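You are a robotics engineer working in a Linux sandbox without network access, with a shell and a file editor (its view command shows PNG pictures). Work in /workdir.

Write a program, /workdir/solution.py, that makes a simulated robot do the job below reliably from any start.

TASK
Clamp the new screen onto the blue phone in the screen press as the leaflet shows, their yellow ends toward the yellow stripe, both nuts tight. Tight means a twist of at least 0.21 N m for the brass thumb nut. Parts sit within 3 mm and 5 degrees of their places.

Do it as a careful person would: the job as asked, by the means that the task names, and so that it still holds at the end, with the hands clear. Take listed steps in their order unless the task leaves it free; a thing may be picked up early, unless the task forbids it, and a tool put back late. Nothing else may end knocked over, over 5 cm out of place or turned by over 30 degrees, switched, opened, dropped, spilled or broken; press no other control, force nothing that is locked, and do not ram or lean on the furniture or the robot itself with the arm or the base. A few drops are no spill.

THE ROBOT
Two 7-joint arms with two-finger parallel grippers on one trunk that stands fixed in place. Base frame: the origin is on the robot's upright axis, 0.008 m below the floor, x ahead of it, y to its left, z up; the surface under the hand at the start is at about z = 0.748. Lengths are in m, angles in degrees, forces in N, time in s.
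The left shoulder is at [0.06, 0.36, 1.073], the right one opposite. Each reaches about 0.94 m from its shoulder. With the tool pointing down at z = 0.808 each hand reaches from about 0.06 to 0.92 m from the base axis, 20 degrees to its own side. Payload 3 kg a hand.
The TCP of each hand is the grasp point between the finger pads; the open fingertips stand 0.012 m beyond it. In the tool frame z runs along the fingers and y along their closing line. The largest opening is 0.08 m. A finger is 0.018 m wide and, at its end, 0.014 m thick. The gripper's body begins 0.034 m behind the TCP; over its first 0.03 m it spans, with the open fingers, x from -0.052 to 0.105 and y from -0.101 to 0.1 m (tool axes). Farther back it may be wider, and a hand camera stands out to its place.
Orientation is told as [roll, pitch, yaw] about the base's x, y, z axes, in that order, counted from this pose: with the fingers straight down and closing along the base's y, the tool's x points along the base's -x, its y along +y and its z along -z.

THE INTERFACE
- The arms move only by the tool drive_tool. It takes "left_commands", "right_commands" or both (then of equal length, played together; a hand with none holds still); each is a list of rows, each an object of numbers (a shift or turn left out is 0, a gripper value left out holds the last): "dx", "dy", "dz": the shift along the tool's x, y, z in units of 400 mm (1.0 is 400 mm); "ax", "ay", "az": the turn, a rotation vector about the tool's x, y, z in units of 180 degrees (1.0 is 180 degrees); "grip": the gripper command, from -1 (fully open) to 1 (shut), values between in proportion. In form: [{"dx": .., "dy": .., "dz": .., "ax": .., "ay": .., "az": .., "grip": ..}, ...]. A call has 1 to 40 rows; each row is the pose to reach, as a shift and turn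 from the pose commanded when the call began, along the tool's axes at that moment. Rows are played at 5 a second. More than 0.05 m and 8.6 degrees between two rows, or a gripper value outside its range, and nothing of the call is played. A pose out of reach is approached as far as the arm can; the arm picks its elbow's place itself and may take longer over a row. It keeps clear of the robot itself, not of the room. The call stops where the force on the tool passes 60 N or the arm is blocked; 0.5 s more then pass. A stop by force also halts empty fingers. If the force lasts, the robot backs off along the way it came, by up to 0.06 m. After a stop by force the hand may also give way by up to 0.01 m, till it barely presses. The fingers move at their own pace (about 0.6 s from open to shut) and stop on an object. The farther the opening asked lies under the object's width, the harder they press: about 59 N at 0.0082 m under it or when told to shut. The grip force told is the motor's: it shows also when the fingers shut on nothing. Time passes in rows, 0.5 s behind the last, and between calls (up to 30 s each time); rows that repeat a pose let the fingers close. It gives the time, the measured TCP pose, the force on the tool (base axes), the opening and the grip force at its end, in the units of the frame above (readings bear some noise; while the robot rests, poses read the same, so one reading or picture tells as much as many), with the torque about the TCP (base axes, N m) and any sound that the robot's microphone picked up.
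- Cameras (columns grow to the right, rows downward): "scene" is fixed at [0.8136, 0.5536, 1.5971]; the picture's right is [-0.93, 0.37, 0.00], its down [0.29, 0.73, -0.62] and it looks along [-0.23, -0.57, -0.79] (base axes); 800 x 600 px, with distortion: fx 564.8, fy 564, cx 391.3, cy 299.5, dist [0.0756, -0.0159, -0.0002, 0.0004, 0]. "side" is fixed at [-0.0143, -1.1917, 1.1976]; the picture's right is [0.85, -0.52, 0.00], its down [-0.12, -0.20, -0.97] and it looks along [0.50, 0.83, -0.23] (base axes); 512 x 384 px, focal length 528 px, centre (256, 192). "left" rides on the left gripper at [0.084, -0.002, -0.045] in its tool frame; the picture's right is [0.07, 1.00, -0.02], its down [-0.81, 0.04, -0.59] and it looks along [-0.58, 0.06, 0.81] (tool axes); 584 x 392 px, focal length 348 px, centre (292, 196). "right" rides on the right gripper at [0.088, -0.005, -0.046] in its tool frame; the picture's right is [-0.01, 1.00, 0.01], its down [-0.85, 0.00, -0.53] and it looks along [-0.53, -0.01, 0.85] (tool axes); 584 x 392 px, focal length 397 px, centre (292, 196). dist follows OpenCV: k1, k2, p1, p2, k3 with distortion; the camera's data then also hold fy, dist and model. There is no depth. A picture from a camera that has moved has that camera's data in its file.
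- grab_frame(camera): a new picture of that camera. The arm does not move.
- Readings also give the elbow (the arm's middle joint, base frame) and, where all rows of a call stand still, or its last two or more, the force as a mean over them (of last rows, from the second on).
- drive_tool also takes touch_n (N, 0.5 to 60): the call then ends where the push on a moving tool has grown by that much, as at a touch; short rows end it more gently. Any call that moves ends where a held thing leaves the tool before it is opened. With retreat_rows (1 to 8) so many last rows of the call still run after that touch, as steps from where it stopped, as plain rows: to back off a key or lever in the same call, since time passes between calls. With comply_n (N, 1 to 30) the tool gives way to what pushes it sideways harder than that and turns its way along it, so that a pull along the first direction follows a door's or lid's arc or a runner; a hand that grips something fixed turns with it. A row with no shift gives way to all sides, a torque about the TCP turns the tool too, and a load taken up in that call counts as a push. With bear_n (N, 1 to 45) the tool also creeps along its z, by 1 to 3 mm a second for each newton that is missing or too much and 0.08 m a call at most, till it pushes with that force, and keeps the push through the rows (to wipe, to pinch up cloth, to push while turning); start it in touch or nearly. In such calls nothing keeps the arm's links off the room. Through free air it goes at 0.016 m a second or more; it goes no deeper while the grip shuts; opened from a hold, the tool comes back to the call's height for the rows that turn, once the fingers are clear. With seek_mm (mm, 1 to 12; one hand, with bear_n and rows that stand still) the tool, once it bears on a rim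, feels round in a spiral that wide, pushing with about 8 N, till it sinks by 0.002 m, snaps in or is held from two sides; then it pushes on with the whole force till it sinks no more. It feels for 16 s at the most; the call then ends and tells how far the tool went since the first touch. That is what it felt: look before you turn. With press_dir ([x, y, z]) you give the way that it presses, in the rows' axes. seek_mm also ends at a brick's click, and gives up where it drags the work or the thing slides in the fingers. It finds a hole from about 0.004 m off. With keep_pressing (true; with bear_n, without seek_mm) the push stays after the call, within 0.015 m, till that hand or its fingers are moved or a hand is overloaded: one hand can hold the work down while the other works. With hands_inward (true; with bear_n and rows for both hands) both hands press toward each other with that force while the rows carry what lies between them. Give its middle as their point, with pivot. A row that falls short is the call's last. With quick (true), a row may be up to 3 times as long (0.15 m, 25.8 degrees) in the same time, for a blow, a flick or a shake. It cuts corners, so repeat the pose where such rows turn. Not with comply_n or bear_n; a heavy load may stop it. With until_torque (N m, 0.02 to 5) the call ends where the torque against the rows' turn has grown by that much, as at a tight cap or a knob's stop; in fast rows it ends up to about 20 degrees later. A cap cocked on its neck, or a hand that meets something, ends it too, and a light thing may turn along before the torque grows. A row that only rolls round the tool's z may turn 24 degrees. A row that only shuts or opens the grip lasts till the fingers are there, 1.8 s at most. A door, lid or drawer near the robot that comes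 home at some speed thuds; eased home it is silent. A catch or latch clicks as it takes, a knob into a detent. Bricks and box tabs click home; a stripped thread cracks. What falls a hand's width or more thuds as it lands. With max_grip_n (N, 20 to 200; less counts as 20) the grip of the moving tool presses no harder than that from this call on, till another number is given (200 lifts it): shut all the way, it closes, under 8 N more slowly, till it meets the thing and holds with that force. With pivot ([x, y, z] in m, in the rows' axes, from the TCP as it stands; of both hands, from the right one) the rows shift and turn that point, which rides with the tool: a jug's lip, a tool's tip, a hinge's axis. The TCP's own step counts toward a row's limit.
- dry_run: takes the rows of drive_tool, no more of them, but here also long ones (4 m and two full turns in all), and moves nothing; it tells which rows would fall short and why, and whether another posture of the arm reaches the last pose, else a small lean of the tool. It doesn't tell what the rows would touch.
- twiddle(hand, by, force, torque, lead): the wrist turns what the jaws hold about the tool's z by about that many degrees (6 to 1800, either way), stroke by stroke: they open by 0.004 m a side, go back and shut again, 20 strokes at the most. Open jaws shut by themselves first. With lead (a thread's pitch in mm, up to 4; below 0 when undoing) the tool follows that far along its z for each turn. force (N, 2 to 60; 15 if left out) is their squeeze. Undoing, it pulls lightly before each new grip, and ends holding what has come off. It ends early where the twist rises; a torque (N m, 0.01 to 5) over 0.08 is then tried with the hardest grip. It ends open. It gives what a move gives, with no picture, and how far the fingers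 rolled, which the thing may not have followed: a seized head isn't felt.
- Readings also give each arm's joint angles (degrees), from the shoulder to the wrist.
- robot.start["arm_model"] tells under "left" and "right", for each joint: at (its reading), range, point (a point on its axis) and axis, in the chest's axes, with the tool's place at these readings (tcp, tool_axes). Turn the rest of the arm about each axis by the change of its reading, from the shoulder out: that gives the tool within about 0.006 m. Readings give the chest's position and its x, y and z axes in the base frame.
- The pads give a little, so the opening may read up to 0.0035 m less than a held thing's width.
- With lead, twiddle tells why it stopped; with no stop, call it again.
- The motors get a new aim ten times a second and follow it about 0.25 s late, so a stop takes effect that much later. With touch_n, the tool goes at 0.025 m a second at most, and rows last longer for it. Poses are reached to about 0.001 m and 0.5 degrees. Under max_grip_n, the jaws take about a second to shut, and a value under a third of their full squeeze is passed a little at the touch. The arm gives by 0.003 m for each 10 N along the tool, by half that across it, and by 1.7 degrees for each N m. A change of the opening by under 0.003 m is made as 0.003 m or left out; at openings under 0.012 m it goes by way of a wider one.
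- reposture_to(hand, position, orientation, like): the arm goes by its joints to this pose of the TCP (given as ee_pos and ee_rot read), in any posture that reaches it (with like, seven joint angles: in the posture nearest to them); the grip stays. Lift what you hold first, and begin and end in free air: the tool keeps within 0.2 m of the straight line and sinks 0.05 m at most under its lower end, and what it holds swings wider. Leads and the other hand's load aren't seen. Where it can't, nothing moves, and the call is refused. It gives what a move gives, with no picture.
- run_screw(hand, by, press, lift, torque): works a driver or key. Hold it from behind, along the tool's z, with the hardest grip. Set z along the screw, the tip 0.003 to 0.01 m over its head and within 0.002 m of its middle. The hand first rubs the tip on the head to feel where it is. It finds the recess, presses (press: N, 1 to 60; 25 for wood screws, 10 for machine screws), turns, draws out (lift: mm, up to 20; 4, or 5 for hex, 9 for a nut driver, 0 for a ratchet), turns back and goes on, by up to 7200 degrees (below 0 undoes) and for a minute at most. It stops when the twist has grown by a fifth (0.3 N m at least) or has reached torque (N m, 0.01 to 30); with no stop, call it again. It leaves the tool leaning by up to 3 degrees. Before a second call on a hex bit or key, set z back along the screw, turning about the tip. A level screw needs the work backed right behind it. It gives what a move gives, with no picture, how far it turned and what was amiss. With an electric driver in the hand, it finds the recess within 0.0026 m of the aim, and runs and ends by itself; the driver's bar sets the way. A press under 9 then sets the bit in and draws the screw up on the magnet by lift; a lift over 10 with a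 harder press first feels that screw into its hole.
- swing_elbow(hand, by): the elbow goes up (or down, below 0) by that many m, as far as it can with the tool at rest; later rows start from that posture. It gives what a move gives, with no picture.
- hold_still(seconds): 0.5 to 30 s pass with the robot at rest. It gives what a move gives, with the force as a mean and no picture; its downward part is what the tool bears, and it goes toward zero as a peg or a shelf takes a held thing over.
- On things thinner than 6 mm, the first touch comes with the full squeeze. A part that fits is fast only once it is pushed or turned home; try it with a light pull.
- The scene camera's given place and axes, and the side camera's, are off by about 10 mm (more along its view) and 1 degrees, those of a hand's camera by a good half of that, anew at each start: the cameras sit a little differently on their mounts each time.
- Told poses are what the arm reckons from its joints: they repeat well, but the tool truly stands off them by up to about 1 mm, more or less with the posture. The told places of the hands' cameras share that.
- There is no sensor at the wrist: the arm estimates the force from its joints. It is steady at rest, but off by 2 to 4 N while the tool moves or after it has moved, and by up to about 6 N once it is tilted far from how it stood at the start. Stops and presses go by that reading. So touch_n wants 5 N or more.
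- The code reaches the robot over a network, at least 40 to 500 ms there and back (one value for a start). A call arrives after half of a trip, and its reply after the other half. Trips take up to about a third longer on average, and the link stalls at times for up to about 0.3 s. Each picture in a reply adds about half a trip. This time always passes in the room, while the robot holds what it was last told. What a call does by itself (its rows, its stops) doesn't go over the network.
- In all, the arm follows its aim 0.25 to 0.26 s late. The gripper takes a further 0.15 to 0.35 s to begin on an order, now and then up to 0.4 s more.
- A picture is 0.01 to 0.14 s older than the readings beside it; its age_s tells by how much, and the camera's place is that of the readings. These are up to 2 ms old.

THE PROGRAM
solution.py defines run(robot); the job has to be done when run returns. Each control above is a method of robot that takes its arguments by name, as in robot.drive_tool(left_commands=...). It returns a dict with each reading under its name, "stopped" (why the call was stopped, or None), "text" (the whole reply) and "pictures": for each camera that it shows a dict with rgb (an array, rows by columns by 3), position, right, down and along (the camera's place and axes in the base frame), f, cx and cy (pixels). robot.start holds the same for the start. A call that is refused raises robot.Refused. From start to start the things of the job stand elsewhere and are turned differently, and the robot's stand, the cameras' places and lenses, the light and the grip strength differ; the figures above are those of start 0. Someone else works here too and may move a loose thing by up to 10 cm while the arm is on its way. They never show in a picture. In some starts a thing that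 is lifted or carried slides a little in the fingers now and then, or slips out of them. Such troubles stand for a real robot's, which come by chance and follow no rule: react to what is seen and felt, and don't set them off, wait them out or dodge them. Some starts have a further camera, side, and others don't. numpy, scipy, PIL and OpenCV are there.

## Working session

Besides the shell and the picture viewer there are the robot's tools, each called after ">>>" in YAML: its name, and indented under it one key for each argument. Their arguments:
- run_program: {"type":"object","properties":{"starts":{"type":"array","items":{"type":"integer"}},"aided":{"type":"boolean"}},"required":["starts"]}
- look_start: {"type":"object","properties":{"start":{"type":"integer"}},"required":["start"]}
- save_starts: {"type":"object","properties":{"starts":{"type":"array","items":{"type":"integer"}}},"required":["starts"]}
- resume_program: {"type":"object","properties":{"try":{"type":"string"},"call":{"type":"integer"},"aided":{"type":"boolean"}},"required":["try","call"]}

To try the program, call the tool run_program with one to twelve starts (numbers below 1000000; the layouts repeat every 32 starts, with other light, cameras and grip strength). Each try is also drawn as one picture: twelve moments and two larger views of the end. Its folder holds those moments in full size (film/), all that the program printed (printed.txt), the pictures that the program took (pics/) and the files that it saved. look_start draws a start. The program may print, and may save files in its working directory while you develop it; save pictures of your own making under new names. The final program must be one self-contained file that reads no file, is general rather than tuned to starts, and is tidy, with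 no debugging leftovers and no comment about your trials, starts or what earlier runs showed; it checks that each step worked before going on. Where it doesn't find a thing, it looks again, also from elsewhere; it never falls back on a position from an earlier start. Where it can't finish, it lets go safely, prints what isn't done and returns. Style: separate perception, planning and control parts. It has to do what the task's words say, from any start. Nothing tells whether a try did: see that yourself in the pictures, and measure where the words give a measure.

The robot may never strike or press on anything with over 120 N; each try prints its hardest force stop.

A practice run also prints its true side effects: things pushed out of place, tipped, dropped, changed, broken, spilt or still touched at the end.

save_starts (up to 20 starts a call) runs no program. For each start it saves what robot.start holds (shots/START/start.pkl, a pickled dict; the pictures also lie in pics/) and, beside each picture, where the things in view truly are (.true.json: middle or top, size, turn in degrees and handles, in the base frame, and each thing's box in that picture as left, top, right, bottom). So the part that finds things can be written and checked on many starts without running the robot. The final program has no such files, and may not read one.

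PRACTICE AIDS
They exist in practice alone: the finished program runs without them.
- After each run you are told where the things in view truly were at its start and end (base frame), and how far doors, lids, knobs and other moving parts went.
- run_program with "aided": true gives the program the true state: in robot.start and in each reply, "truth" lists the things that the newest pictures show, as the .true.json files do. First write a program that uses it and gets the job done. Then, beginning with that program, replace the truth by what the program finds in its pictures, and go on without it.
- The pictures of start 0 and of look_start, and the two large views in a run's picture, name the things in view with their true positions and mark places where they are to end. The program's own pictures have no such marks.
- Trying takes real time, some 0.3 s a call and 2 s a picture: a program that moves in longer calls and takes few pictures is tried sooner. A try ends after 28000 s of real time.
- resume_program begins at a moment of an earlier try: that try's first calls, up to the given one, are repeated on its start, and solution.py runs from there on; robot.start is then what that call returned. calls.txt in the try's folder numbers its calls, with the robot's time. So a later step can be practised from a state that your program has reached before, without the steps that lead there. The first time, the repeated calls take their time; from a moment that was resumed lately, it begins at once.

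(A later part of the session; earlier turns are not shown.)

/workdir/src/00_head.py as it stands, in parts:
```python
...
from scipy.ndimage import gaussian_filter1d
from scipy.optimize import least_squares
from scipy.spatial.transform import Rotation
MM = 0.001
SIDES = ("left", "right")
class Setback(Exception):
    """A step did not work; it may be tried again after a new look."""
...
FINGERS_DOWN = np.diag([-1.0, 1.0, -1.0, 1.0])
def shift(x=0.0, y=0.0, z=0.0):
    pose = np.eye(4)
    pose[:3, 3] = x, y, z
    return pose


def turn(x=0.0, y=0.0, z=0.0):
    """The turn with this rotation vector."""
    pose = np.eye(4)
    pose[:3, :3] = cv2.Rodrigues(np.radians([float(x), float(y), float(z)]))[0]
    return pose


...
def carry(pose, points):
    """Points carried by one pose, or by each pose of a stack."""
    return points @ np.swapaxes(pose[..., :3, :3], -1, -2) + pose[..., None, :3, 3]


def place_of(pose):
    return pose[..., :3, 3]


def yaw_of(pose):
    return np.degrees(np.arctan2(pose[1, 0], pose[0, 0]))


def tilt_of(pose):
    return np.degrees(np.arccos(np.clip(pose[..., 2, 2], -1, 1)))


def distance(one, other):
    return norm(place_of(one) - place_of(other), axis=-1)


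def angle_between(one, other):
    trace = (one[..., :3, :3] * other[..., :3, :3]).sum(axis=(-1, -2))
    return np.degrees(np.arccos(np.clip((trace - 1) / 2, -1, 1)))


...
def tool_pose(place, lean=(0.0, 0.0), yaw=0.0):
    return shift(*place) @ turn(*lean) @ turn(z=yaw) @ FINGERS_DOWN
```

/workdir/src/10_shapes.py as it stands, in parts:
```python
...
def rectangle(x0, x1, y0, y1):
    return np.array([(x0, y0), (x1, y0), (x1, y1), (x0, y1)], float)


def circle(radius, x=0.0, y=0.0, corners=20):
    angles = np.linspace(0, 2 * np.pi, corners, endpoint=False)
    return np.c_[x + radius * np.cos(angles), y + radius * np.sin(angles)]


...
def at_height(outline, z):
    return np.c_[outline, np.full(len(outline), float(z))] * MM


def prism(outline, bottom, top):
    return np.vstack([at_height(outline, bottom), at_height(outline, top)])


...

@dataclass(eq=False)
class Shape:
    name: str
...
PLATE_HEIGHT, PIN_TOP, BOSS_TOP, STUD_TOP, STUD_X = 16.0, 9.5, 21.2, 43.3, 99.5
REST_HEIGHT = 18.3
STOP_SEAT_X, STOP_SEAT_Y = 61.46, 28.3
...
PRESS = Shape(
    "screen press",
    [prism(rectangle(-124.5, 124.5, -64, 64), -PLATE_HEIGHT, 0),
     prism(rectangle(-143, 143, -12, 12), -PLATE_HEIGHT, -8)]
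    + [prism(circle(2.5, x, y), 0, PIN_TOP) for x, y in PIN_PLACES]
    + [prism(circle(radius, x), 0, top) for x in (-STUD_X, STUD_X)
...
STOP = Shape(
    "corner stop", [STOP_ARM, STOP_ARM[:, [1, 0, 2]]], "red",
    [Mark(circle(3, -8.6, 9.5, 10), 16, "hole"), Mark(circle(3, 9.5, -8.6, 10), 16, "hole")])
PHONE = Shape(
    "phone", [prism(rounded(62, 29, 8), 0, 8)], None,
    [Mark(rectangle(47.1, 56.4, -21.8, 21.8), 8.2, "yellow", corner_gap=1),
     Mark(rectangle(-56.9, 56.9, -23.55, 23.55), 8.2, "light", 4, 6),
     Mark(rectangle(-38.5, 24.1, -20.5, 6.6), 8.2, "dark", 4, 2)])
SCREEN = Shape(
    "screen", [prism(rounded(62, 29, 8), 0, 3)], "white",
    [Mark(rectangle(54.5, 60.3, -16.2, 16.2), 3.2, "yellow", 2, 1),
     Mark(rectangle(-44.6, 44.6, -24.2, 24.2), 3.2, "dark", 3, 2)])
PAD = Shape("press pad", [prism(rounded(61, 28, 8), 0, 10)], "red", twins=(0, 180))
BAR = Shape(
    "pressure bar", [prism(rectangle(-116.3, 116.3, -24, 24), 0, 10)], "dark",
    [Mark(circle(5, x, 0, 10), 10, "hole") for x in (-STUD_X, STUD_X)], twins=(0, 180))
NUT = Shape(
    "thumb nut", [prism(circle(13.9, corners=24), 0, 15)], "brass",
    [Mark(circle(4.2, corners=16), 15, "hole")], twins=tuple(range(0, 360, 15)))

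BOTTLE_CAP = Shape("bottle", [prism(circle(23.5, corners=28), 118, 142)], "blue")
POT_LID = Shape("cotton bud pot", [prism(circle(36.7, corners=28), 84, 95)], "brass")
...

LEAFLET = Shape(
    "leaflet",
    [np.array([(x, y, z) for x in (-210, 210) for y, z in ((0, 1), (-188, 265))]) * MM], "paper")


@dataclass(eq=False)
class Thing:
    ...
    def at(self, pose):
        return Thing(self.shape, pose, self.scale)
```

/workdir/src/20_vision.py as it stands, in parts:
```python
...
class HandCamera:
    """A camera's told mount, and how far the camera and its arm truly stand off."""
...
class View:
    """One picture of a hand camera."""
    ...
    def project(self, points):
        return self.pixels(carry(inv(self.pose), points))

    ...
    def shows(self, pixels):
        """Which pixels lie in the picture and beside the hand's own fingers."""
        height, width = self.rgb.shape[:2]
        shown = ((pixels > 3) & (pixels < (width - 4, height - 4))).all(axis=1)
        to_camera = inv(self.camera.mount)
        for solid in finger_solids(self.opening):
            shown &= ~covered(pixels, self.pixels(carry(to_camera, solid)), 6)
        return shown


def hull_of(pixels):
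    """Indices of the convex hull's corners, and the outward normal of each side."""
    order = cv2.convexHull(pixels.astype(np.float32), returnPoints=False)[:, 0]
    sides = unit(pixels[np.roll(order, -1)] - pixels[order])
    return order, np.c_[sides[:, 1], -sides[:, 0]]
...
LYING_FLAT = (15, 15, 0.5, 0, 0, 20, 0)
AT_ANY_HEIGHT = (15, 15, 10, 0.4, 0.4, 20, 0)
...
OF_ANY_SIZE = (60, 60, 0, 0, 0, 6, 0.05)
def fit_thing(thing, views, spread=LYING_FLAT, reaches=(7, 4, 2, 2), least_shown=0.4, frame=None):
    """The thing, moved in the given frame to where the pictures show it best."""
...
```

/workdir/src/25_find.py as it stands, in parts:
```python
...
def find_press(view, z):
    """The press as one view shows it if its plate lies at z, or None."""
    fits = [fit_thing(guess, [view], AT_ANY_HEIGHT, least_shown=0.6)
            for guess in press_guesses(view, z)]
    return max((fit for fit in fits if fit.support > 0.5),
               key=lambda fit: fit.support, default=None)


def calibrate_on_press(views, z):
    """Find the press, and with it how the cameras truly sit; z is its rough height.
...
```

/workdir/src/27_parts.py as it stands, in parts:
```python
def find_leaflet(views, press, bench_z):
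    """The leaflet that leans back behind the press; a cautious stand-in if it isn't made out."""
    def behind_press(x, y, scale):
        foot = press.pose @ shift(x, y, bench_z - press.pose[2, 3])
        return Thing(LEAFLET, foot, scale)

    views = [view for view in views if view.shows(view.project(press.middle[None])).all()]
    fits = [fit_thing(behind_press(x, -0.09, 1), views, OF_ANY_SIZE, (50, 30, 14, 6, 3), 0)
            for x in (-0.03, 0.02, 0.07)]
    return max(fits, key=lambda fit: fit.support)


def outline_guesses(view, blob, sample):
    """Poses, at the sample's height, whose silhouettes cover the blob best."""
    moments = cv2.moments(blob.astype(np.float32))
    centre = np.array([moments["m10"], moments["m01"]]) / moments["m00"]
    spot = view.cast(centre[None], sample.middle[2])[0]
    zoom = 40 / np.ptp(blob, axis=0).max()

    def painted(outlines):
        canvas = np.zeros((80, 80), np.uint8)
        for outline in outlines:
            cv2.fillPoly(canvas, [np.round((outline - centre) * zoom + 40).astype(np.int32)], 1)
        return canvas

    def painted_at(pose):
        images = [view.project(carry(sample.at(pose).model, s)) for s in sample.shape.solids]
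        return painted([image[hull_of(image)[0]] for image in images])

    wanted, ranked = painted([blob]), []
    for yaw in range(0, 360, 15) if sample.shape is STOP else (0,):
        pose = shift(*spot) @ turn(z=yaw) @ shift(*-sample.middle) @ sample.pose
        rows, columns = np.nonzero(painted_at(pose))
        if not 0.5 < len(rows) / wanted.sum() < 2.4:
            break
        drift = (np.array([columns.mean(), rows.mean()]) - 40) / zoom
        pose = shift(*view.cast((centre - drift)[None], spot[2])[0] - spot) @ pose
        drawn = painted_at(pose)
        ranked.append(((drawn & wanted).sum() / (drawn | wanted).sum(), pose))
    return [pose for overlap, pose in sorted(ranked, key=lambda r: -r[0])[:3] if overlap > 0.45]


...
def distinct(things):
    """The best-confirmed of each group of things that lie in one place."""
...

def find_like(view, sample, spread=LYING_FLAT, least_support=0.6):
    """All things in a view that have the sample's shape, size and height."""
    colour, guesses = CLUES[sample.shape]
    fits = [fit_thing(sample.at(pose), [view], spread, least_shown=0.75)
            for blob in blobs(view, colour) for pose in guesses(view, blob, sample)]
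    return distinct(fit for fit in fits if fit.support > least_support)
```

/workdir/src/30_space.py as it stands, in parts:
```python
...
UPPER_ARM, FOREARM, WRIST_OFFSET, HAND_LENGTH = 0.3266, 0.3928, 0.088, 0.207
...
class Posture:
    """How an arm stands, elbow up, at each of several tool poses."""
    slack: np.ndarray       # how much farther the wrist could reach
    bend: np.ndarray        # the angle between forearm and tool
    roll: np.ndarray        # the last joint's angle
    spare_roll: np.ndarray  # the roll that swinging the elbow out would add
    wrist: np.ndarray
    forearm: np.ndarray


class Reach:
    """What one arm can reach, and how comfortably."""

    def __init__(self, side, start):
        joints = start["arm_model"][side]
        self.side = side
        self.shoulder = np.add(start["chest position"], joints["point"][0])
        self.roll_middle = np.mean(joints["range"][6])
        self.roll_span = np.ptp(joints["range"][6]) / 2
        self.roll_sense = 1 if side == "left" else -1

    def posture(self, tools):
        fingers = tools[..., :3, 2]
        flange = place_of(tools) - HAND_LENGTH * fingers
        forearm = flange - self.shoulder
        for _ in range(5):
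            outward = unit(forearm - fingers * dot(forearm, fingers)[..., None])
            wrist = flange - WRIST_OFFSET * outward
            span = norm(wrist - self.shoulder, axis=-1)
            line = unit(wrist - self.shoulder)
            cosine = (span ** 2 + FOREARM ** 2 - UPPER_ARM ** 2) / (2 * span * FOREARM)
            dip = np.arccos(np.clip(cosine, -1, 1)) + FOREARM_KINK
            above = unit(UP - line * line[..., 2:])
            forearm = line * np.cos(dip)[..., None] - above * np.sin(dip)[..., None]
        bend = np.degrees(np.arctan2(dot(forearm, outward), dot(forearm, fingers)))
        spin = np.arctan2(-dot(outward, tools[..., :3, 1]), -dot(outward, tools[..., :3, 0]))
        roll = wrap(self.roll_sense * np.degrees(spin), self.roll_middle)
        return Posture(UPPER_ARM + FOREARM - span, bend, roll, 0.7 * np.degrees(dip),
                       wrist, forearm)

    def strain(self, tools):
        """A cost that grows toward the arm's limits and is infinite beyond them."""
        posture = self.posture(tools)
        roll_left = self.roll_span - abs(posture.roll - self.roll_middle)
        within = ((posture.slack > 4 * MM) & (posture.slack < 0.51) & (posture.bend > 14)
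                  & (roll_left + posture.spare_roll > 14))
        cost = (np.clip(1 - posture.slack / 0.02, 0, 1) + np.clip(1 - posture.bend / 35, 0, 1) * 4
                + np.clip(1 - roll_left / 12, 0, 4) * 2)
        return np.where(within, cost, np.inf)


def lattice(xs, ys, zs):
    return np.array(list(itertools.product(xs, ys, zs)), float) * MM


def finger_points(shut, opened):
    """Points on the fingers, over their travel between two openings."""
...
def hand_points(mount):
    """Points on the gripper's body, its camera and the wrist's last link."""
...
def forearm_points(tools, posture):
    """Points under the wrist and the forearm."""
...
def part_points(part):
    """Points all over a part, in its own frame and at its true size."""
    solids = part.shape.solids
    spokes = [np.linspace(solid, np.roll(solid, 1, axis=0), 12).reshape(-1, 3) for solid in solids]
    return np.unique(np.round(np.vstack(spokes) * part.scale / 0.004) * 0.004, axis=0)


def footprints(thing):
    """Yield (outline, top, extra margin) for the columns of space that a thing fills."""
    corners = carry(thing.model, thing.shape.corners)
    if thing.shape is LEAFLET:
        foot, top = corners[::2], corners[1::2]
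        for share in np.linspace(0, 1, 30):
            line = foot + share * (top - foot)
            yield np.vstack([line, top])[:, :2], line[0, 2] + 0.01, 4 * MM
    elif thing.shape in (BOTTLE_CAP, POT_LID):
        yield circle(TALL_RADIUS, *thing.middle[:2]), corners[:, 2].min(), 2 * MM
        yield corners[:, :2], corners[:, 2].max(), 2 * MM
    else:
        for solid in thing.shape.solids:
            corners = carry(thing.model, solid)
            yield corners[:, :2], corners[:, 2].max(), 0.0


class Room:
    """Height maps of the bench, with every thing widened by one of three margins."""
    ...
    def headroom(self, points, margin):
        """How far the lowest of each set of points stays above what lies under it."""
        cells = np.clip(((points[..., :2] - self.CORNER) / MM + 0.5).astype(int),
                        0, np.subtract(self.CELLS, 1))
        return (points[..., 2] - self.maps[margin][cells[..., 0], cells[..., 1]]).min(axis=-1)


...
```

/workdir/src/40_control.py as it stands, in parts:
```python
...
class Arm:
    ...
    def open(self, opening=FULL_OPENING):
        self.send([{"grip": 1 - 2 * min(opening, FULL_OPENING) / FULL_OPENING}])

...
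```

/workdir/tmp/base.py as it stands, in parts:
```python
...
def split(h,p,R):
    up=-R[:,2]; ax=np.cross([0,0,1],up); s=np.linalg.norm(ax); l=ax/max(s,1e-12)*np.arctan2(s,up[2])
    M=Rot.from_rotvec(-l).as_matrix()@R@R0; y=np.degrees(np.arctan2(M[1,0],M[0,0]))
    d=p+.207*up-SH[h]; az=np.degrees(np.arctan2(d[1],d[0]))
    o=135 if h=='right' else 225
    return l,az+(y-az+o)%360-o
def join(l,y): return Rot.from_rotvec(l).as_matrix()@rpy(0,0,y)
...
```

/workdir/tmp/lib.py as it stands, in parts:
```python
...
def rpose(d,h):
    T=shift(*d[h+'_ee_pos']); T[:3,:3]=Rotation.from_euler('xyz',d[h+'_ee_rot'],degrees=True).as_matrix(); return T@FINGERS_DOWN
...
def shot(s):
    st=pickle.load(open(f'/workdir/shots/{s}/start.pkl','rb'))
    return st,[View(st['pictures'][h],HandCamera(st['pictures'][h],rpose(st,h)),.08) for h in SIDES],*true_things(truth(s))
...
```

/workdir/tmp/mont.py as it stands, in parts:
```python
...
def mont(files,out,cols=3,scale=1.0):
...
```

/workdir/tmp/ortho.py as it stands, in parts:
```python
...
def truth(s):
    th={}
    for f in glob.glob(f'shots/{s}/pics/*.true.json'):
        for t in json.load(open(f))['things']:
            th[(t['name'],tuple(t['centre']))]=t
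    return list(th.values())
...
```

View /workdir/tmp/v.png

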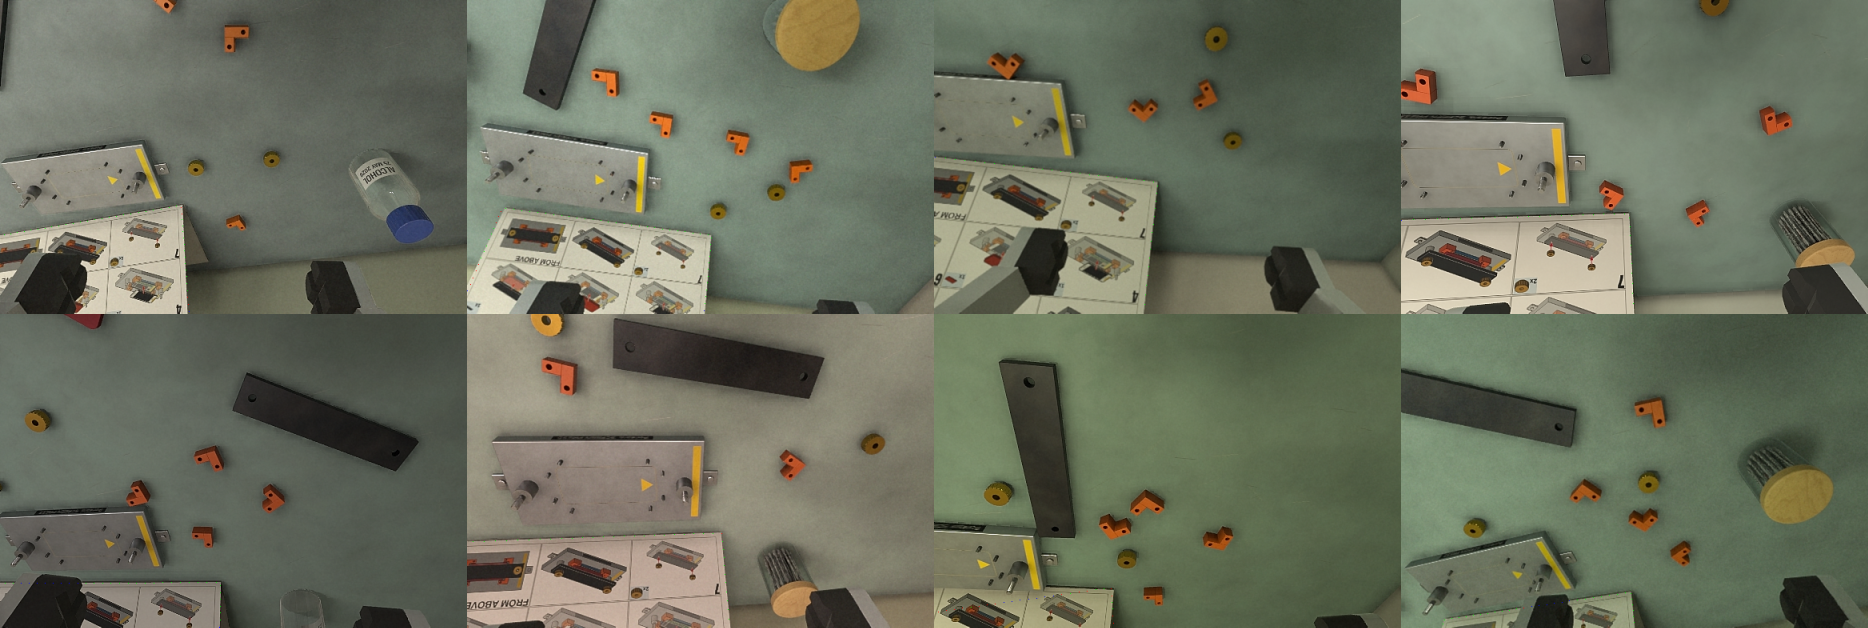

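```bash
cd /workdir && rm -f tmp/v.png && python3 - <<'E'
p='src/10_shapes.py'; s=open(p).read()
s=s.replace('''    "thumb nut", [prism(circle(13.9, corners=24), 0, 15)], "brass",
''','''    "thumb nut", [prism(circle(13.8, corners=24), 5, 15), prism(circle(8), 0, 5)], "brass",
''')
s=s.replace('''LEAFLET = Shape(''','''REST = Shape("parts rest", [prism(rectangle(-60, 60, -100, 100), 0, REST_HEIGHT - 4)])
WALL = Shape("wall", [prism(rectangle(-900, 900, -400, -200), 0, 600)])

LEAFLET = Shape(''')
s=s.replace('''@dataclass(eq=False)
class Thing:''','''TALL_THINGS = (BOTTLE_CAP, POT_LID)
KIT = {STOP: 4, PHONE: 1, SCREEN: 1, PAD: 1, BAR: 1, NUT: 2}


@dataclass(eq=False)
class Thing:''').replace('''"paper")


TALL''','''"paper")

TALL''')
open(p,'w').write(s)

p='src/27_parts.py'; s=open(p).read()
a=s.index("    fits = [fit_thing(behind"); b=s.index("def outline_guesses")
s=s[:a]+'''    fits = [fit_thing(behind_press(x, y, 1), views, OF_ANY_SIZE, (30, 20, 10, 5, 3))
            for x in (-0.05, 0, 0.05) for y in (-0.065, -0.105)]
    return max((fit for fit in fits if fit.support > 0.45), key=lambda fit: fit.support,
               default=behind_press(0, -0.07, 1.35))


'''+s[b:]
s=s.replace("least_support=0.6","least_support=0.72")
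open(p,'w').write(s)

p='src/30_space.py'; s=open(p).read()
s=s.replace("    spare_roll: np.ndarray  # the roll that swinging the elbow out would add\n","")
s=s.replace('''        return Posture(UPPER_ARM + FOREARM - span, bend, roll, 0.7 * np.degrees(dip),
                       wrist, forearm)''','''        return Posture(UPPER_ARM + FOREARM - span, bend, roll, wrist, forearm)''')
a=s.index("        within = ((posture.slack"); b=s.index("        return np.where(within")
s=s[:a]+'''        idle_hand = place_of(self.resting)[:2] * (1, -1)
        apart = np.minimum(norm(posture.wrist[..., :2] - idle_hand, axis=-1),
                           norm(place_of(tools)[..., :2] - idle_hand, axis=-1))
        within = ((posture.slack > 4 * MM) & (posture.slack < 0.51) & (posture.bend > 16)
                  & (roll_left > 0) & (apart > 0.28))
        cost = (shortfall(posture.slack, 0.02) + 4 * shortfall(posture.bend, 38)
                + 2 * shortfall(roll_left, 14) + 6 * shortfall(apart, 0.42))
'''+s[b:]
s=s.replace('''        self.roll_sense = 1 if side == "left" else -1
''','''        self.sense = 1 if side == "left" else -1
        self.resting = self.on_own_side(0.42, 0.42, 1.08, 22)

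    def on_own_side(self, x, y, z, pitch):
        return tool_pose((x, y * self.sense, z)) @ turn(y=pitch)
''').replace("roll_sense","sense")
s=s.replace('''class Reach:''','''def shortfall(value, wanted):
    return np.clip(1 - value / wanted, 0, 1)


class Reach:''')
s=s.replace("(BOTTLE_CAP, POT_LID)","TALL_THINGS")
open(p,'w').write(s)
E
cat > src/28_bench.py <<'E'
def offset_from(thing, seat):
    """How far a thing lies from a seat, and by what angle."""
    angles = [angle_between(thing.pose, seat @ turn(z=twin)) for twin in thing.shape.twins]
    return distance(thing.pose, seat), tilt_of(thing.pose) if thing.shape is NUT else min(angles)


class Bench:
    """What is known of the workplace."""

    def __init__(self, press, leaflet):
        self.press, self.leaflet = press, leaflet
        self.rest = None
        self.loose = []     # parts that lie about, and tall things
        self.fitted = []    # parts that have been seen in their seats

    @property
    def z(self):
        return self.level(-PLATE_HEIGHT)

    def level(self, height):
        """The z of a nominal height above the press plate."""
        return self.press.pose[2, 3] + height * MM * self.press.scale

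    def seats(self, shape):
        """Where parts of this shape go; for a nut, where it rests on top of its thread."""
        places = {
            STOP: [(i * STOP_SEAT_X, j * STOP_SEAT_Y, 0, yaw)
                   for i, j, yaw in ((1, 1, 0), (-1, 1, 90), (-1, -1, 180), (1, -1, -90))],
            PHONE: [(0, 0, 0, 0)], SCREEN: [(0, 0, 8, 0)], PAD: [(0, 0, 11, 0)],
            BAR: [(0, 0, BOSS_TOP, 0)],
            NUT: [(x, 0, STUD_TOP - 4.7, 0) for x in (STUD_X, -STUD_X)]}[shape]
        return [self.press.pose @ shift(*np.multiply(place, MM * self.press.scale)) @ turn(z=yaw)
                for *place, yaw in places]

    def free_seats(self, shape):
        taken = [thing.pose for thing in self.fitted if thing.shape is shape]
        return [seat for seat in self.seats(shape) if all(distance(seat, t) > 0.02 for t in taken)]

    def lying(self, shape):
        return [thing for thing in self.loose if thing.shape is shape]

    def lacking(self, shape):
        return len(self.free_seats(shape)) - len(self.lying(shape))

    def room(self, without=None):
        things = [self.press, self.leaflet, Thing(WALL, self.leaflet.pose), self.rest,
                  *self.loose, *self.fitted]
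        return Room([thing for thing in things if thing and thing is not without], self.z)

    def is_over_press(self, point):
        x, y, _ = carry(inv(self.press.model), point)[0] / MM
        return abs(x) < 124.5 and abs(y) < 64

    def is_in_sight(self, view, thing):
        """Whether neither the leaflet nor the press stands between the camera and a thing."""
        ray = np.linspace(thing.middle, place_of(view.pose), 60)
        x, y, z = carry(inv(self.leaflet.model), ray).T
        _, depth, height = LEAFLET.size
        if ((abs(x) < LEAFLET.size[0] / 2) & (z < -y * height / depth)).any():
            return False
        below_plate = ray[ray[:, 2] < self.level(8)]
        return thing.pose[2, 3] > self.level(-4) or not self.is_over_press(below_plate[-1])

    def sightings(self, view, shape):
        """The things of one shape that a view shows lying flat on the bench or the rest."""
        scale = 1 if shape in TALL_THINGS else self.press.scale
        heights = (REST_HEIGHT, 0) if shape in (PHONE, SCREEN) else (0,)
        spread = AT_ANY_HEIGHT if len(heights) > 1 else LYING_FLAT
        found = [thing for height in heights for thing in
                 find_like(view, Thing(shape, shift(z=self.z + height * MM * scale), scale), spread)]
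        return [thing for thing in found if self.is_in_sight(view, thing)
                and all(distance(thing.pose, other.pose) > 0.03 for other in self.fitted)]

    def note(self, views, shape):
        """Take in what new views show of one shape; things that they don't show stay known."""
        wanted = len(self.free_seats(shape)) if shape in KIT else 1
        found = distinct(thing for view in views for thing in self.sightings(view, shape))
        unseen = [old for old in self.lying(shape) if len(distinct(found + [old])) > len(found)]
        unseen.sort(key=lambda old: sum(view.shows_point(old.middle) for view in views))
        self.loose = [t for t in self.loose if t.shape is not shape] + (found + unseen)[:wanted]

    def note_rest(self):
        """The rest lies under phone and screen as long as they are side by side."""
        for phone, screen in zip(self.lying(PHONE), self.lying(SCREEN)):
            if not self.rest and distance(phone.pose, screen.pose) < 0.14:
                x, y, _ = (phone.middle + screen.middle) / 2
                pose = shift(x, y, self.z) @ turn(z=yaw_of(screen.pose))
                self.rest = Thing(REST, pose, self.press.scale)


E
python3 - <<'E'
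p='/workdir/src/20_vision.py'; s=open(p).read()
s=s.replace('''        return shown


def hull_of''','''        return shown

    def shows_point(self, point):
        return self.shows(self.project(point[None]))[0]


def hull_of''')
open(p,'w').write(s)
p='/workdir/src/27_parts.py'; s=open(p).read()
s=s.replace("view.shows(view.project(press.middle[None])).all()","view.shows_point(press.middle)")
open(p,'w').write(s)
E
cat > src/35_grasp.py <<'E'
# =============================================================================
# Planning: grips and moves of parts
# =============================================================================

@dataclass
class Line:
    """A line across a part along which the jaws can close, in nominal millimetres."""
    x: float
    y: float
    yaw: float
    width: float
    cost: float = 0.0
    most_tilt: float = 45.0


@dataclass
class Handling:
    """How one kind of part is held and set down."""
    lines: list
    floors: dict        # heights of the fingertips above its underside (mm), with their costs
    force: float        # the squeeze (N)
    most_lean: int      # by how much it may go into its seat aslant
    most_drop: float    # from how far above its seat it may be let go


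def across(width, offsets):
    return [Line(x, 0, 0, width, (x / 28) ** 2) for x in offsets]


HANDLING = {
    STOP: Handling([Line(0, 8.5, 90, 31.4), Line(8.5, 0, 0, 31.4), Line(0, 0, 45, 44.4, 3),
                    Line(-12, 8.5, 0, 14.4, 2, 10), Line(8.5, -12, 90, 14.4, 2, 10)],
                   {3: 0, 6: 0.3, 9: 1}, 40, 6, 5 * MM),
    PHONE: Handling(across(58, range(-30, 31, 10)), {1.5: 0, 4: 1.5}, 30, 21, 8 * MM),
    SCREEN: Handling(across(58, range(-16, 17, 8)), {-1.5: 0, 0.7: 3}, 20, 21, 8 * MM),
    PAD: Handling(across(56, range(-30, 31, 10)), {2: 0}, 20, 21, 6 * MM),
    BAR: Handling(across(48, range(-60, 61, 15)), {2: 0}, 50, 9, 14 * MM),
    NUT: Handling([Line(0, 0, 0, 27.6)], {3: 0}, 35, 0, 0.0),
}
FINGER_GAP = 3.5 * MM       # between each open finger and the part
TIP_GAP, HAND_GAP = 0.5 * MM, 3 * MM    # under the fingertips and under the hand
SECOND_MOVE_COST = 5.0


@dataclass
class Grip:
    pose: np.ndarray    # of the tool, in the part's frame
    yaw: float
    width: float
    cost: float


def grip_pose(line_pose, tilt, floor, top):
    """The tool, tilted about its closing line, with the pads on a band of these heights."""
    sine, cosine = np.sin(np.radians(tilt)), np.cos(np.radians(tilt))
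    band = (floor + top) / 2
    back = 12 * MM + (9 * MM * abs(sine) - (band - floor)) / cosine
    return line_pose @ shift(z=band) @ FINGERS_DOWN @ turn(y=tilt) @ shift(z=-back)


def grips_on(part, hand):
    """All grips on a part in which the rest of the hand stays off it."""
    handling, size = HANDLING[part.shape], part.shape.size * part.scale
    flips = (0, 180) if len(part.shape.twins) == 1 else (0,)
    grips = []
    for line, flip, floor, tilt in itertools.product(
            handling.lines, flips, handling.floors, range(-45, 46, 5)):
        yaw = line.yaw + flip
        line_pose = shift(line.x * MM * part.scale, line.y * MM * part.scale) @ turn(z=yaw)
        pose = grip_pose(line_pose, tilt, floor * MM * part.scale, size[2])
        beyond = abs(carry(pose, hand) - part.shape.middle * part.scale) - size / 2
        if abs(tilt) <= line.most_tilt and beyond.max(axis=1).min() > HAND_GAP:
            cost = line.cost + handling.floors[floor] + (tilt / 22) ** 2
            grips.append(Grip(pose, yaw, line.width * MM * part.scale, cost))
    return grips


@dataclass
class Rating:
    """For each grip, the cheapest way to take or to leave a part at one place."""
    costs: np.ndarray
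    tools: np.ndarray


class Grasping:
    """The ways in which one hand can take and leave parts of one shape."""

    def __init__(self, reach, mount, part):
        self.reach, self.part, self.hand = reach, part, hand_points(mount)
        self.grips = grips_on(part, self.hand)
        self.costs = np.array([grip.cost for grip in self.grips])
        self.poses = np.array([grip.pose for grip in self.grips])
        self.fingers = np.array([finger_points(grip.width, grip.width + 2 * FINGER_GAP)
                                 for grip in self.grips])
        self.twins = np.array([turn(z=twin) for twin in part.shape.twins])

    def rate(self, room, tools, costs, most_rise):
        """Rate tool poses (variants by grips), each raised as far as the room demands."""
        costs = costs + self.reach.strain(tools)
        reached = np.nonzero(np.isfinite(costs))
        poses = tools[reached]
        fingers, hand = carry(poses, self.fingers[reached[1]]), carry(poses, self.hand)
        forearm = forearm_points(poses, self.reach.posture(poses))
        rise = np.max([TIP_GAP - room.headroom(fingers, room.SNUG),
                       HAND_GAP - room.headroom(hand, room.SAFE),
                       3 * HAND_GAP - room.headroom(forearm, room.SAFE)], axis=0).clip(0)
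        crowding = (0.5 * (room.headroom(fingers, room.SAFE) < -rise)
                    + 0.8 * (room.headroom(hand, room.WIDE) < -rise))
        costs[reached] += np.where(rise > most_rise, np.inf, crowding + rise / (3 * MM))
        tools[reached + (2, 3)] += rise
        best = costs.argmin(axis=0), np.arange(len(self.grips))
        return Rating(costs[best], tools[best])

    def rate_taking(self, room, pose):
        return self.rate(room, pose @ self.twins[:, None] @ self.poses, 0.0, 0.0)

    def rate_leaving(self, room, seat):
        handling = HANDLING[self.part.shape]
        leans = np.arange(-handling.most_lean, handling.most_lean + 1, 3)
        leaning = np.array([[self.leaning(lean, grip.yaw) for grip in self.grips] for lean in leans])
        tools = seat @ self.twins[:, None, None] @ leaning @ self.poses
        costs = np.tile(abs(leans) * 6 / max(handling.most_lean, 1), len(self.twins))
        return self.rate(room, np.concatenate(tools), costs[:, None], handling.most_drop)

    def leaning(self, lean, yaw):
        """The part with one gripped side raised, resting on the edge of the other."""
        middle = shift(*self.part.shape.middle * self.part.scale) @ turn(z=yaw)
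        pose = middle @ turn(x=lean) @ inv(middle)
        return shift(z=-carry(pose, self.part.shape.corners * self.part.scale)[:, 2].min()) @ pose


@dataclass
class Move:
    """One hand takes a part and leaves it in a seat or, on the way there, elsewhere."""
    side: str
    part: Thing
    width: float
    taking: np.ndarray      # the tool's poses
    leaving: np.ndarray
    goal: np.ndarray        # the part's pose
    is_seating: bool
    cost: float


def cheapest_move(grasping, part, taking, leaving, goal, is_seating):
    costs = grasping.costs + taking.costs + leaving.costs
    best = costs.argmin()
    return Move(grasping.reach.side, part, grasping.grips[best].width, taking.tools[best],
                leaving.tools[best], goal, is_seating, costs[best])


def by_cost(move):
    return move.cost


def spare_places(bench, room, part):
    """Poses on free bench before the press where a part can wait for a new grip."""
    radius = norm(part.shape.size[:2]) * part.scale / 2
    spots = carry(bench.press.pose, lattice(range(-210, 301, 30), range(110, 261, 30), (0,)))
    spots[:, 2] = bench.z
    free = np.zeros(len(spots))
    for ring in np.arange(0.16, -0.001, -0.01):
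        height = np.clip(ring - radius - 0.04, 2 * MM, 0.03)
        around = spots[:, None] + at_height(circle(ring / MM, corners=48), height / MM)
        free[room.headroom(around, room.SAFE) < 0] = ring
    chosen = []
    for spot in spots[np.argsort(0.1 * abs(spots[:, 1]) - free)]:
        if len(chosen) < 3 and all(norm(spot - other) > 0.1 for other in chosen):
            chosen.append(spot)
    yaws = range(0, 360 // len(part.shape.twins), 45)
    poses = [shift(*spot) @ turn(z=yaw_of(bench.press.pose) + yaw) for spot in chosen for yaw in yaws]
    points = part_points(part)
    return [pose for pose in poses if room.headroom(carry(pose, points), room.WIDE) > -3 * MM]


def plan_seating(bench, graspings, shape):
    """The cheapest move of the best pairing of loose parts with free seats."""
    parts, seats = bench.lying(shape), bench.free_seats(shape)
    moves = []
    for part in parts:
        room = bench.room(without=part)
        takings = [grasping.rate_taking(room, part.pose) for grasping in graspings]
        moves.append([min((cheapest_move(g, part, taking, g.rate_leaving(room, seat), seat, True)
                           for g, taking in zip(graspings, takings)), key=by_cost)
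                      for seat in seats])
    pairs = linear_sum_assignment([[min(move.cost, 15) for move in row] for row in moves])
    return min((moves[i][j] for i, j in zip(*pairs)), key=by_cost)


def plan_detour(bench, graspings, part, seat, places):
    """The first of two moves that bring a part to its seat by way of one of these places."""
    room = bench.room(without=part)
    takings = [grasping.rate_taking(room, part.pose) for grasping in graspings]
    leavings = [grasping.rate_leaving(room, seat) for grasping in graspings]
    moves = []
    for place in places:
        stays = [grasping.rate_taking(room, place) for grasping in graspings]
        onward = min(cheapest_move(grasping, part, stay, leaving, seat, True).cost
                     for grasping, stay, leaving in zip(graspings, stays, leavings))
        for grasping, taking, stay in zip(graspings, takings, stays):
            moves.append(cheapest_move(grasping, part, taking, stay, place, False))
            moves[-1].cost += onward + SECOND_MOVE_COST
    return moves


def plan_move(bench, hands, shape):
    """The next move toward having all parts of a shape in their seats."""
    graspings = [Grasping(reach, mount, bench.lying(shape)[0]) for reach, mount in hands]
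    best = plan_seating(bench, graspings, shape)
    for part in bench.lying(shape):
        if best.cost > 1.5 * SECOND_MOVE_COST and best.is_seating:
            places = spare_places(bench, bench.room(without=part), part)
            best = min([best] + plan_detour(bench, graspings, part, best.goal, places), key=by_cost)
    if not np.isfinite(best.cost):
        raise Setback(f"no hand can bring the {shape.name} to its seat")
    return best


E
sed -i 's/^from scipy.optimize import least_squares/from scipy.optimize import least_squares, linear_sum_assignment/' src/00_head.py
cat > tmp/world.py <<'E'
from lib import *
def world(s):
    """Bench from truth + start pictures (cameras shifted so the parts match the truth)."""
    st,views,T,sc,z=shot(s)
    for v in views:
        d=[place_of(t.pose)-place_of(f.pose) for t in T for f in find_like(v,t.at(shift(z=t.pose[2,3]))) if distance(f.pose,t.pose)<.02]
        if d: v.camera.arm_error=shift(*np.median(d,axis=0)[:2])
    P=max([p for p in (find_press(v,z+.016*sc) for v in views) if p],key=lambda p:p.support)
    P=Thing(PRESS,shift(*place_of(P.pose)[:2],z+.016*sc)@turn(z=yaw_of(P.pose)),sc)
    bp=lambda x,y:Thing(LEAFLET,P.pose@shift(x,y,-.016*sc))
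    L=max([fit_thing(bp(x,y),views,OF_ANY_SIZE,(30,20,10,5,3)) for x in (-.05,0,.05) for y in (-.065,-.105)],key=lambda f:f.support)
    B=Bench(P,L); B.loose=[t.at(shift(z=(z+REST_HEIGHT*MM*sc*(t.shape in(PHONE,SCREEN)))-t.pose[2,3])@t.pose) for t in T]; B.note_rest()
    return B,[(Reach(h,st),v.camera.mount) for h,v in zip(SIDES,views)]
def simulate(B,hands):
    out=[]
    for sh in KIT:
        n=0
        while B.free_seats(sh) and B.lying(sh):
            n+=1
            try:
                if n>3*KIT[sh]: raise Setback()
                m=plan_move(B,hands,sh)
            except Setback:
                out.append(sh.name[-4:].strip().upper()+'!!'); B.loose=[t for t in B.loose if t.shape is not sh]; B.fitted+=[Thing(sh,p,B.press.scale) for p in B.free_seats(sh)]; break
            held=m.leaving@inv(m.taking)@m.part.pose
            out.append(f"{sh.name.split()[-1][:2]}{m.side[0].upper()}{'' if m.is_seating else '>'}{m.cost:.0f}/t{180-tilt_of(m.taking):.0f}"+(f"l{tilt_of(held):.0f}" if tilt_of(held)>1 else ''))
            B.loose.remove(m.part); (B.fitted if m.is_seating else B.loose).append(m.part.at(m.goal))
    return ' '.join(out)
if __name__=='__main__':
  for s in map(int,sys.argv[1:]):
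    B,hands=world(s); t0=time.time(); o=simulate(B,hands); r=inv(B.press.pose)@B.leaflet.pose
    print(s,f'L{r[1,3]:.3f},{B.leaflet.support:.1f}',o,f'{time.time()-t0:.0f}s',flush=True)
E
export OMP_NUM_THREADS=1 OPENBLAS_NUM_THREADS=1; python3 tmp/world.py 0 21 22 11
```

```text
Traceback (most recent call last):
  File "/workdir/tmp/world.py", line 31, in <module>
    B,hands=world(s); t0=time.time(); o=simulate(B,hands); r=inv(B.press.pose)@B.leaflet.pose
                                        ~~~~~~~~^^^^^^^^^
  File "/workdir/tmp/world.py", line 22, in simulate
    m=plan_move(B,hands,sh)
  File "/workdir/src/35_grasp.py", line 209, in plan_move
    best = plan_seating(bench, graspings, shape)
  File "/workdir/src/35_grasp.py", line 182, in plan_seating
    takings = [grasping.rate_taking(room, part.pose) for grasping in graspings]
               ~~~~~~~~~~~~~~~~~~~~^^^^^^^^^^^^^^^^^
  File "/workdir/src/35_grasp.py", line 115, in rate_taking
    return self.rate(room, pose @ self.twins[:, None] @ self.poses, 0.0, 0.0)
           ~~~~~~~~~^^^^^^^^^^^^^^^^^^^^^^^^^^^^^^^^^^^^^^^^^^^^^^^^^^^^^^^^^
  File "/workdir/src/35_grasp.py", line 103, in rate
    forearm = forearm_points(poses, self.reach.posture(poses))
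  File "/workdir/src/30_space.py", line 106, in forearm_points
    return (centres[..., None, :] + ball).reshape(*tools.shape[:-2], -1, 3)
           ~~~~~~~~~~~~~~~~~~~~~~~~~~~~~~~~~~~~~~^^^^^^^^^^^^^^^^^^^^^^^^^^
ValueError: cannot reshape array of size 0 into shape (0,newaxis,3)
```

```bash
cd /workdir && sed -i 's/reshape(\*tools.shape\[:-2\], -1, 3)/reshape(*tools.shape[:-2], 9 * len(ball), 3)/' src/30_space.py; export OMP_NUM_THREADS=1 OPENBLAS_NUM_THREADS=1; (python3 tmp/world.py $(seq 0 15) > tmp/a.txt 2>&1 & python3 tmp/world.py $(seq 16 31) > tmp/b.txt 2>&1; wait); cat tmp/a.txt tmp/b.txt
```

```text
0 L-0.102,0.9 stL1/t15 stL2/t10 stL3/t30 stR4/t20 phR3/t10l6 scR4/t15l6 paR4/t25l6 baL1/t15 nuL0/t0 nuL3/t30 8s
1 L-0.111,0.6 stL0/t0 stL1/t10 stL1/t15 stR1/t10 phR5/t15 scR1/t5 paR2/t25 baR0/t0 nuL0/t5 nuL1/t20 8s
2 L-0.107,0.6 stL0/t0 stL1/t15 stL2/t0 stL3/t20 phL4/t0l3 scR6/t30l6 paL1/t15 baL2/t10 nuL0/t0 nuR0/t5 7s
3 L-0.111,0.7 stL0/t0 stL1/t5 stL1/t5 stL1/t10 phL1/t10 scL1/t0 paR3/t25 baL0/t15 nuL0/t0 nuL0/t0 8s
4 L-0.122,0.7 stL0/t0 stL1/t5 stL1/t5 stL1/t10 phR2/t25 scR2/t5 paR1/t20 baL0/t15 nuL0/t15 nuL1/t5 9s
5 L-0.110,0.7 stL0/t0 stL1/t10 stL1/t15 stL3/t20 phR5/t25l3 scR4/t30l3 paL1/t25 baL1/t15 nuL0/t0 nuL0/t15 7s
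6 L-0.111,0.5 stL1/t5 stR1/t0 stL1/t15 stL3/t15 phR0/t10 scR1/t0 paR2/t25 baR0/t10 nuL0/t10 nuR1/t10 8s
7 L-0.101,1.0 stR1/t0 stL3/t15 stL>7/t15 stR1/t5 stL>6/t0 stR1/t15 phR0/t5 scR1/t0 paR2/t25 baR2/t0 nuL0/t15 nuR1/t10 10s
8 L-0.102,0.8 stL1/t5 stL1/t5 stL1/t10 stL1/t15 phR1/t15 scR1/t15 paR2/t30 baL1/t15 nuR0/t5 nuL0/t10 9s
9 L-0.089,0.7 stR1/t0 stR1/t10 stL1/t10 stL>10/t15 stR4/t30 phR3/t5 scR1/t15 paR1/t15 baR0/t15 nuR1/t5 nuL2/t20 8s
10 L-0.099,0.9 stR1/t10 stR1/t10 stL1/t10 stR4/t25 phR2/t5 scR1/t10 paR0/t15 baR0/t0 nuL0/t15 nuR6/t40 7s
11 L-0.096,0.7 stL0/t0 stL1/t15 stL2/t15 stL>8/t0 stR0/t0 phR0/t5 scR1/t0 paR3/t25 baR1/t10 nuL0/t0 nuL2/t25 9s
12 L-0.126,0.9 stL0/t0 stL1/t10 stR1/t10 stR6/t30 phR7/t15l15 REEN!! paL2/t10 baL1/t20 nuL0/t5 nuL2/t25 8s
13 L-0.110,0.5 stL0/t0 stR1/t10 stL3/t20 stR6/t25 phR5/t20l9 scR5/t15l9 paR4/t25l6 baL3/t30 nuL0/t5 nuR0/t10 7s
14 L-0.098,0.6 stL0/t0 stR1/t10 stR1/t5 stL1/t10 phR1/t20 scR1/t0 paR3/t25 baL0/t15 nuL0/t10 nuR1/t10 9s
15 L-0.104,0.7 stL1/t10 stL1/t10 stL1/t15 stL2/t20 phR0/t10 scR1/t10 paL1/t20 baL1/t20 nuL0/t0 nuL0/t15 8s
16 L-0.108,0.8 stL1/t5 stR1/t5 stL2/t20 stL2/t20 phR5/t20l9 scR6/t10l12 paL1/t20 baL1/t20 nuR0/t10 nuL0/t10 8s
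17 L-0.100,0.7 stL1/t5 stL1/t10 stL1/t10 stL1/t5 phL0/t0 scR2/t20 paR2/t30 baL1/t20 nuL0/t0 nuL0/t5 8s
18 L-0.098,0.9 stR1/t5 stL2/t15 stL4/t20 stL4/t40 phR1/t20 scR1/t5 paR2/t30 baL1/t15 nuR0/t10 nuL0/t10 8s
19 L-0.111,0.7 stL1/t5 stL2/t10 stL2/t15 stL>11/t10 stR6/t30 phR7/t15l15 REEN!! paR5/t10l15 baL1/t15 nuL0/t0 nuL3/t30 9s
20 L-0.114,0.9 stL0/t0 stL1/t10 stL2/t20 stL7/t40 phR6/t15l12 scR6/t15l12 paR5/t10l12 baL1/t20 nuL0/t0 nuR0/t15 7s
21 L-0.093,0.6 stL0/t0 stR1/t5 stL1/t5 stL2/t10 phR1/t20 scR2/t15 paR2/t30 baL1/t20 nuR0/t0 nuR0/t15 9s
22 L-0.114,0.5 stR1/t0 stL2/t15 stL6/t35 stR>9/t0 stR2/t20 phR3/t10l6 REEN!! paR3/t15l6 baL7/t40 nuR0/t10 nuR1/t20 9s
23 L-0.114,0.8 stL1/t5 stL1/t10 stL1/t10 stL3/t25 phR6/t20l12 scR8/t10l18 paR6/t25l12 baL0/t10 nuL0/t5 nuR0/t15 8s
24 L-0.113,0.7 stL1/t5 stL1/t15 stL2/t20 stR8/t30l3 phR6/t5l15 REEN!! paL2/t25 baL2/t25 nuL0/t0 nuR0/t15 8s
25 L-0.112,0.8 stL1/t5 stL1/t15 stL1/t10 stL3/t25 phR1/t20 scR1/t5 paR1/t20 baL1/t15 nuL0/t5 nuR0/t5 8s
26 L-0.109,0.7 stL1/t5 stL1/t10 stL1/t20 stL2/t25 phR2/t25 scR2/t5 paR2/t25 baL2/t25 nuL0/t5 nuL0/t10 9s
27 L-0.111,0.8 stL0/t0 stR1/t5 stL1/t5 stL10/t45 phR1/t20 scR1/t15 paR1/t25 baL1/t20 nuL0/t0 nuR0/t5 9s
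28 L-0.081,0.7 stL2/t20 stL3/t20 stL3/t15 stR3/t15 phR1/t15 scR1/t15 paR1/t20 baR0/t0 nuR0/t0 nuL0/t10 8s
29 L-0.080,0.6 stL1/t5 stL1/t5 stL1/t10 stL1/t0 phL3/t15 REEN!! paR>7/t25 paL0/t5 baL0/t15 nuL0/t10 nuL0/t10 9s
30 L-0.120,0.9 stL1/t10 stL2/t10 stL2/t20 stR6/t5l3 phR1/t10 scR1/t10 paR1/t20 baR1/t10 nuR0/t0 nuL0/t10 8s
31 L-0.102,0.8 stL0/t0 stR1/t10 stR2/t0 stL2/t15 phR0/t10 scR1/t5 paR1/t20 baR1/t20 nuL0/t5 nuR3/t20 8s
```

```bash
cd /workdir && cat > tmp/t.py <<'E'
from world import *
for s in (12,19,22,24,29):
    B,h=world(s); S=B.lying(SCREEN)[0]; P=B.lying(PHONE)[0]
    print(s,S.middle,round(yaw_of(S.pose)),round(norm(S.middle[:2]-(.06,-.36)),3),'phone',P.middle,'tall',[(t.shape.name,carry(inv(S.pose),t.middle)[0,:2]) for t in B.loose if t.shape in TALL_THINGS],'leaf',carry(inv(B.leaflet.pose),S.middle)[0],B.leaflet.scale*.21)
D=pickle.load(open('data/v21.pkl','rb'))
st,_,T,sc,z=shot(21)
cams={h:HandCamera(st['pictures'][h],rpose(st,h)) for h in SIDES}
V=[View(d,cams[d['hand']],.08) for d in D]
P=calibrate_on_press(V,.75)
R=[t for t in truth(21) if 'rest' in t['name']][0]; print(R)
Rp=shift(*R['centre'][:2],z)@turn(z=R['yaw'])
ims=[]
for i,hh in ((23,.0196),(26,.0196),(28,.0196),(26,.006)):
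    X,Y=np.meshgrid(np.arange(-.09,.09,.0004),np.arange(.12,-.12,-.0004))
    u=V[i].project(carry(Rp,np.stack([X,Y,X*0+hh],-1).reshape(-1,3))).reshape(*X.shape,2).astype('f4')
    im=cv2.remap(V[i].rgb,u[...,0],u[...,1],1)[...,::-1].copy()
    for x in range(-80,81,10): cv2.line(im,(int((x+90)/.4),290),(int((x+90)/.4),310 if x%50 else 330),(255,255,0),1)
    ims.append(im)
mont(ims,'tmp/v.png',4)
E
python3 tmp/t.py
```

```text
12 [ 0.885 -0.184  0.752] -82 0.844 phone [ 0.797 -0.212  0.754] tall [('cotton bud pot', array([ 0.136, -0.323]))] leaf [-0.293  0.128  0.021] 0.19689289767608995
19 [ 0.911 -0.247  0.763] -86 0.858 phone [ 0.815 -0.259  0.766] tall [('bottle', array([-0.645, -0.426])), ('cotton bud pot', array([-0.337, -0.241]))] leaf [-0.323  0.078  0.021] 0.22467837411064193
22 [ 0.903 -0.349  0.766] -103 0.843 phone [ 0.795 -0.313  0.769] tall [] leaf [-0.275  0.085  0.018] 0.21105860025006618
24 [ 0.87  -0.264  0.755] 88 0.816 phone [ 0.777 -0.279  0.758] tall [('bottle', array([0.689, 0.468]))] leaf [-0.292  0.125  0.021] 0.195586739855191
29 [ 0.803 -0.107  0.755] -96 0.785 phone [ 0.718 -0.122  0.757] tall [('bottle', array([ 0.246, -0.149]))] leaf [-0.298  0.085  0.019] 0.20635410072828575
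{'name': 'ribbed parts rest', 'centre': [0.609, -0.368, 0.742], 'size': [0.109, 0.184, 0.019], 'yaw': -75.0, 'tilt': 0, 'foot_top_z': [0.732, 0.751]}
```

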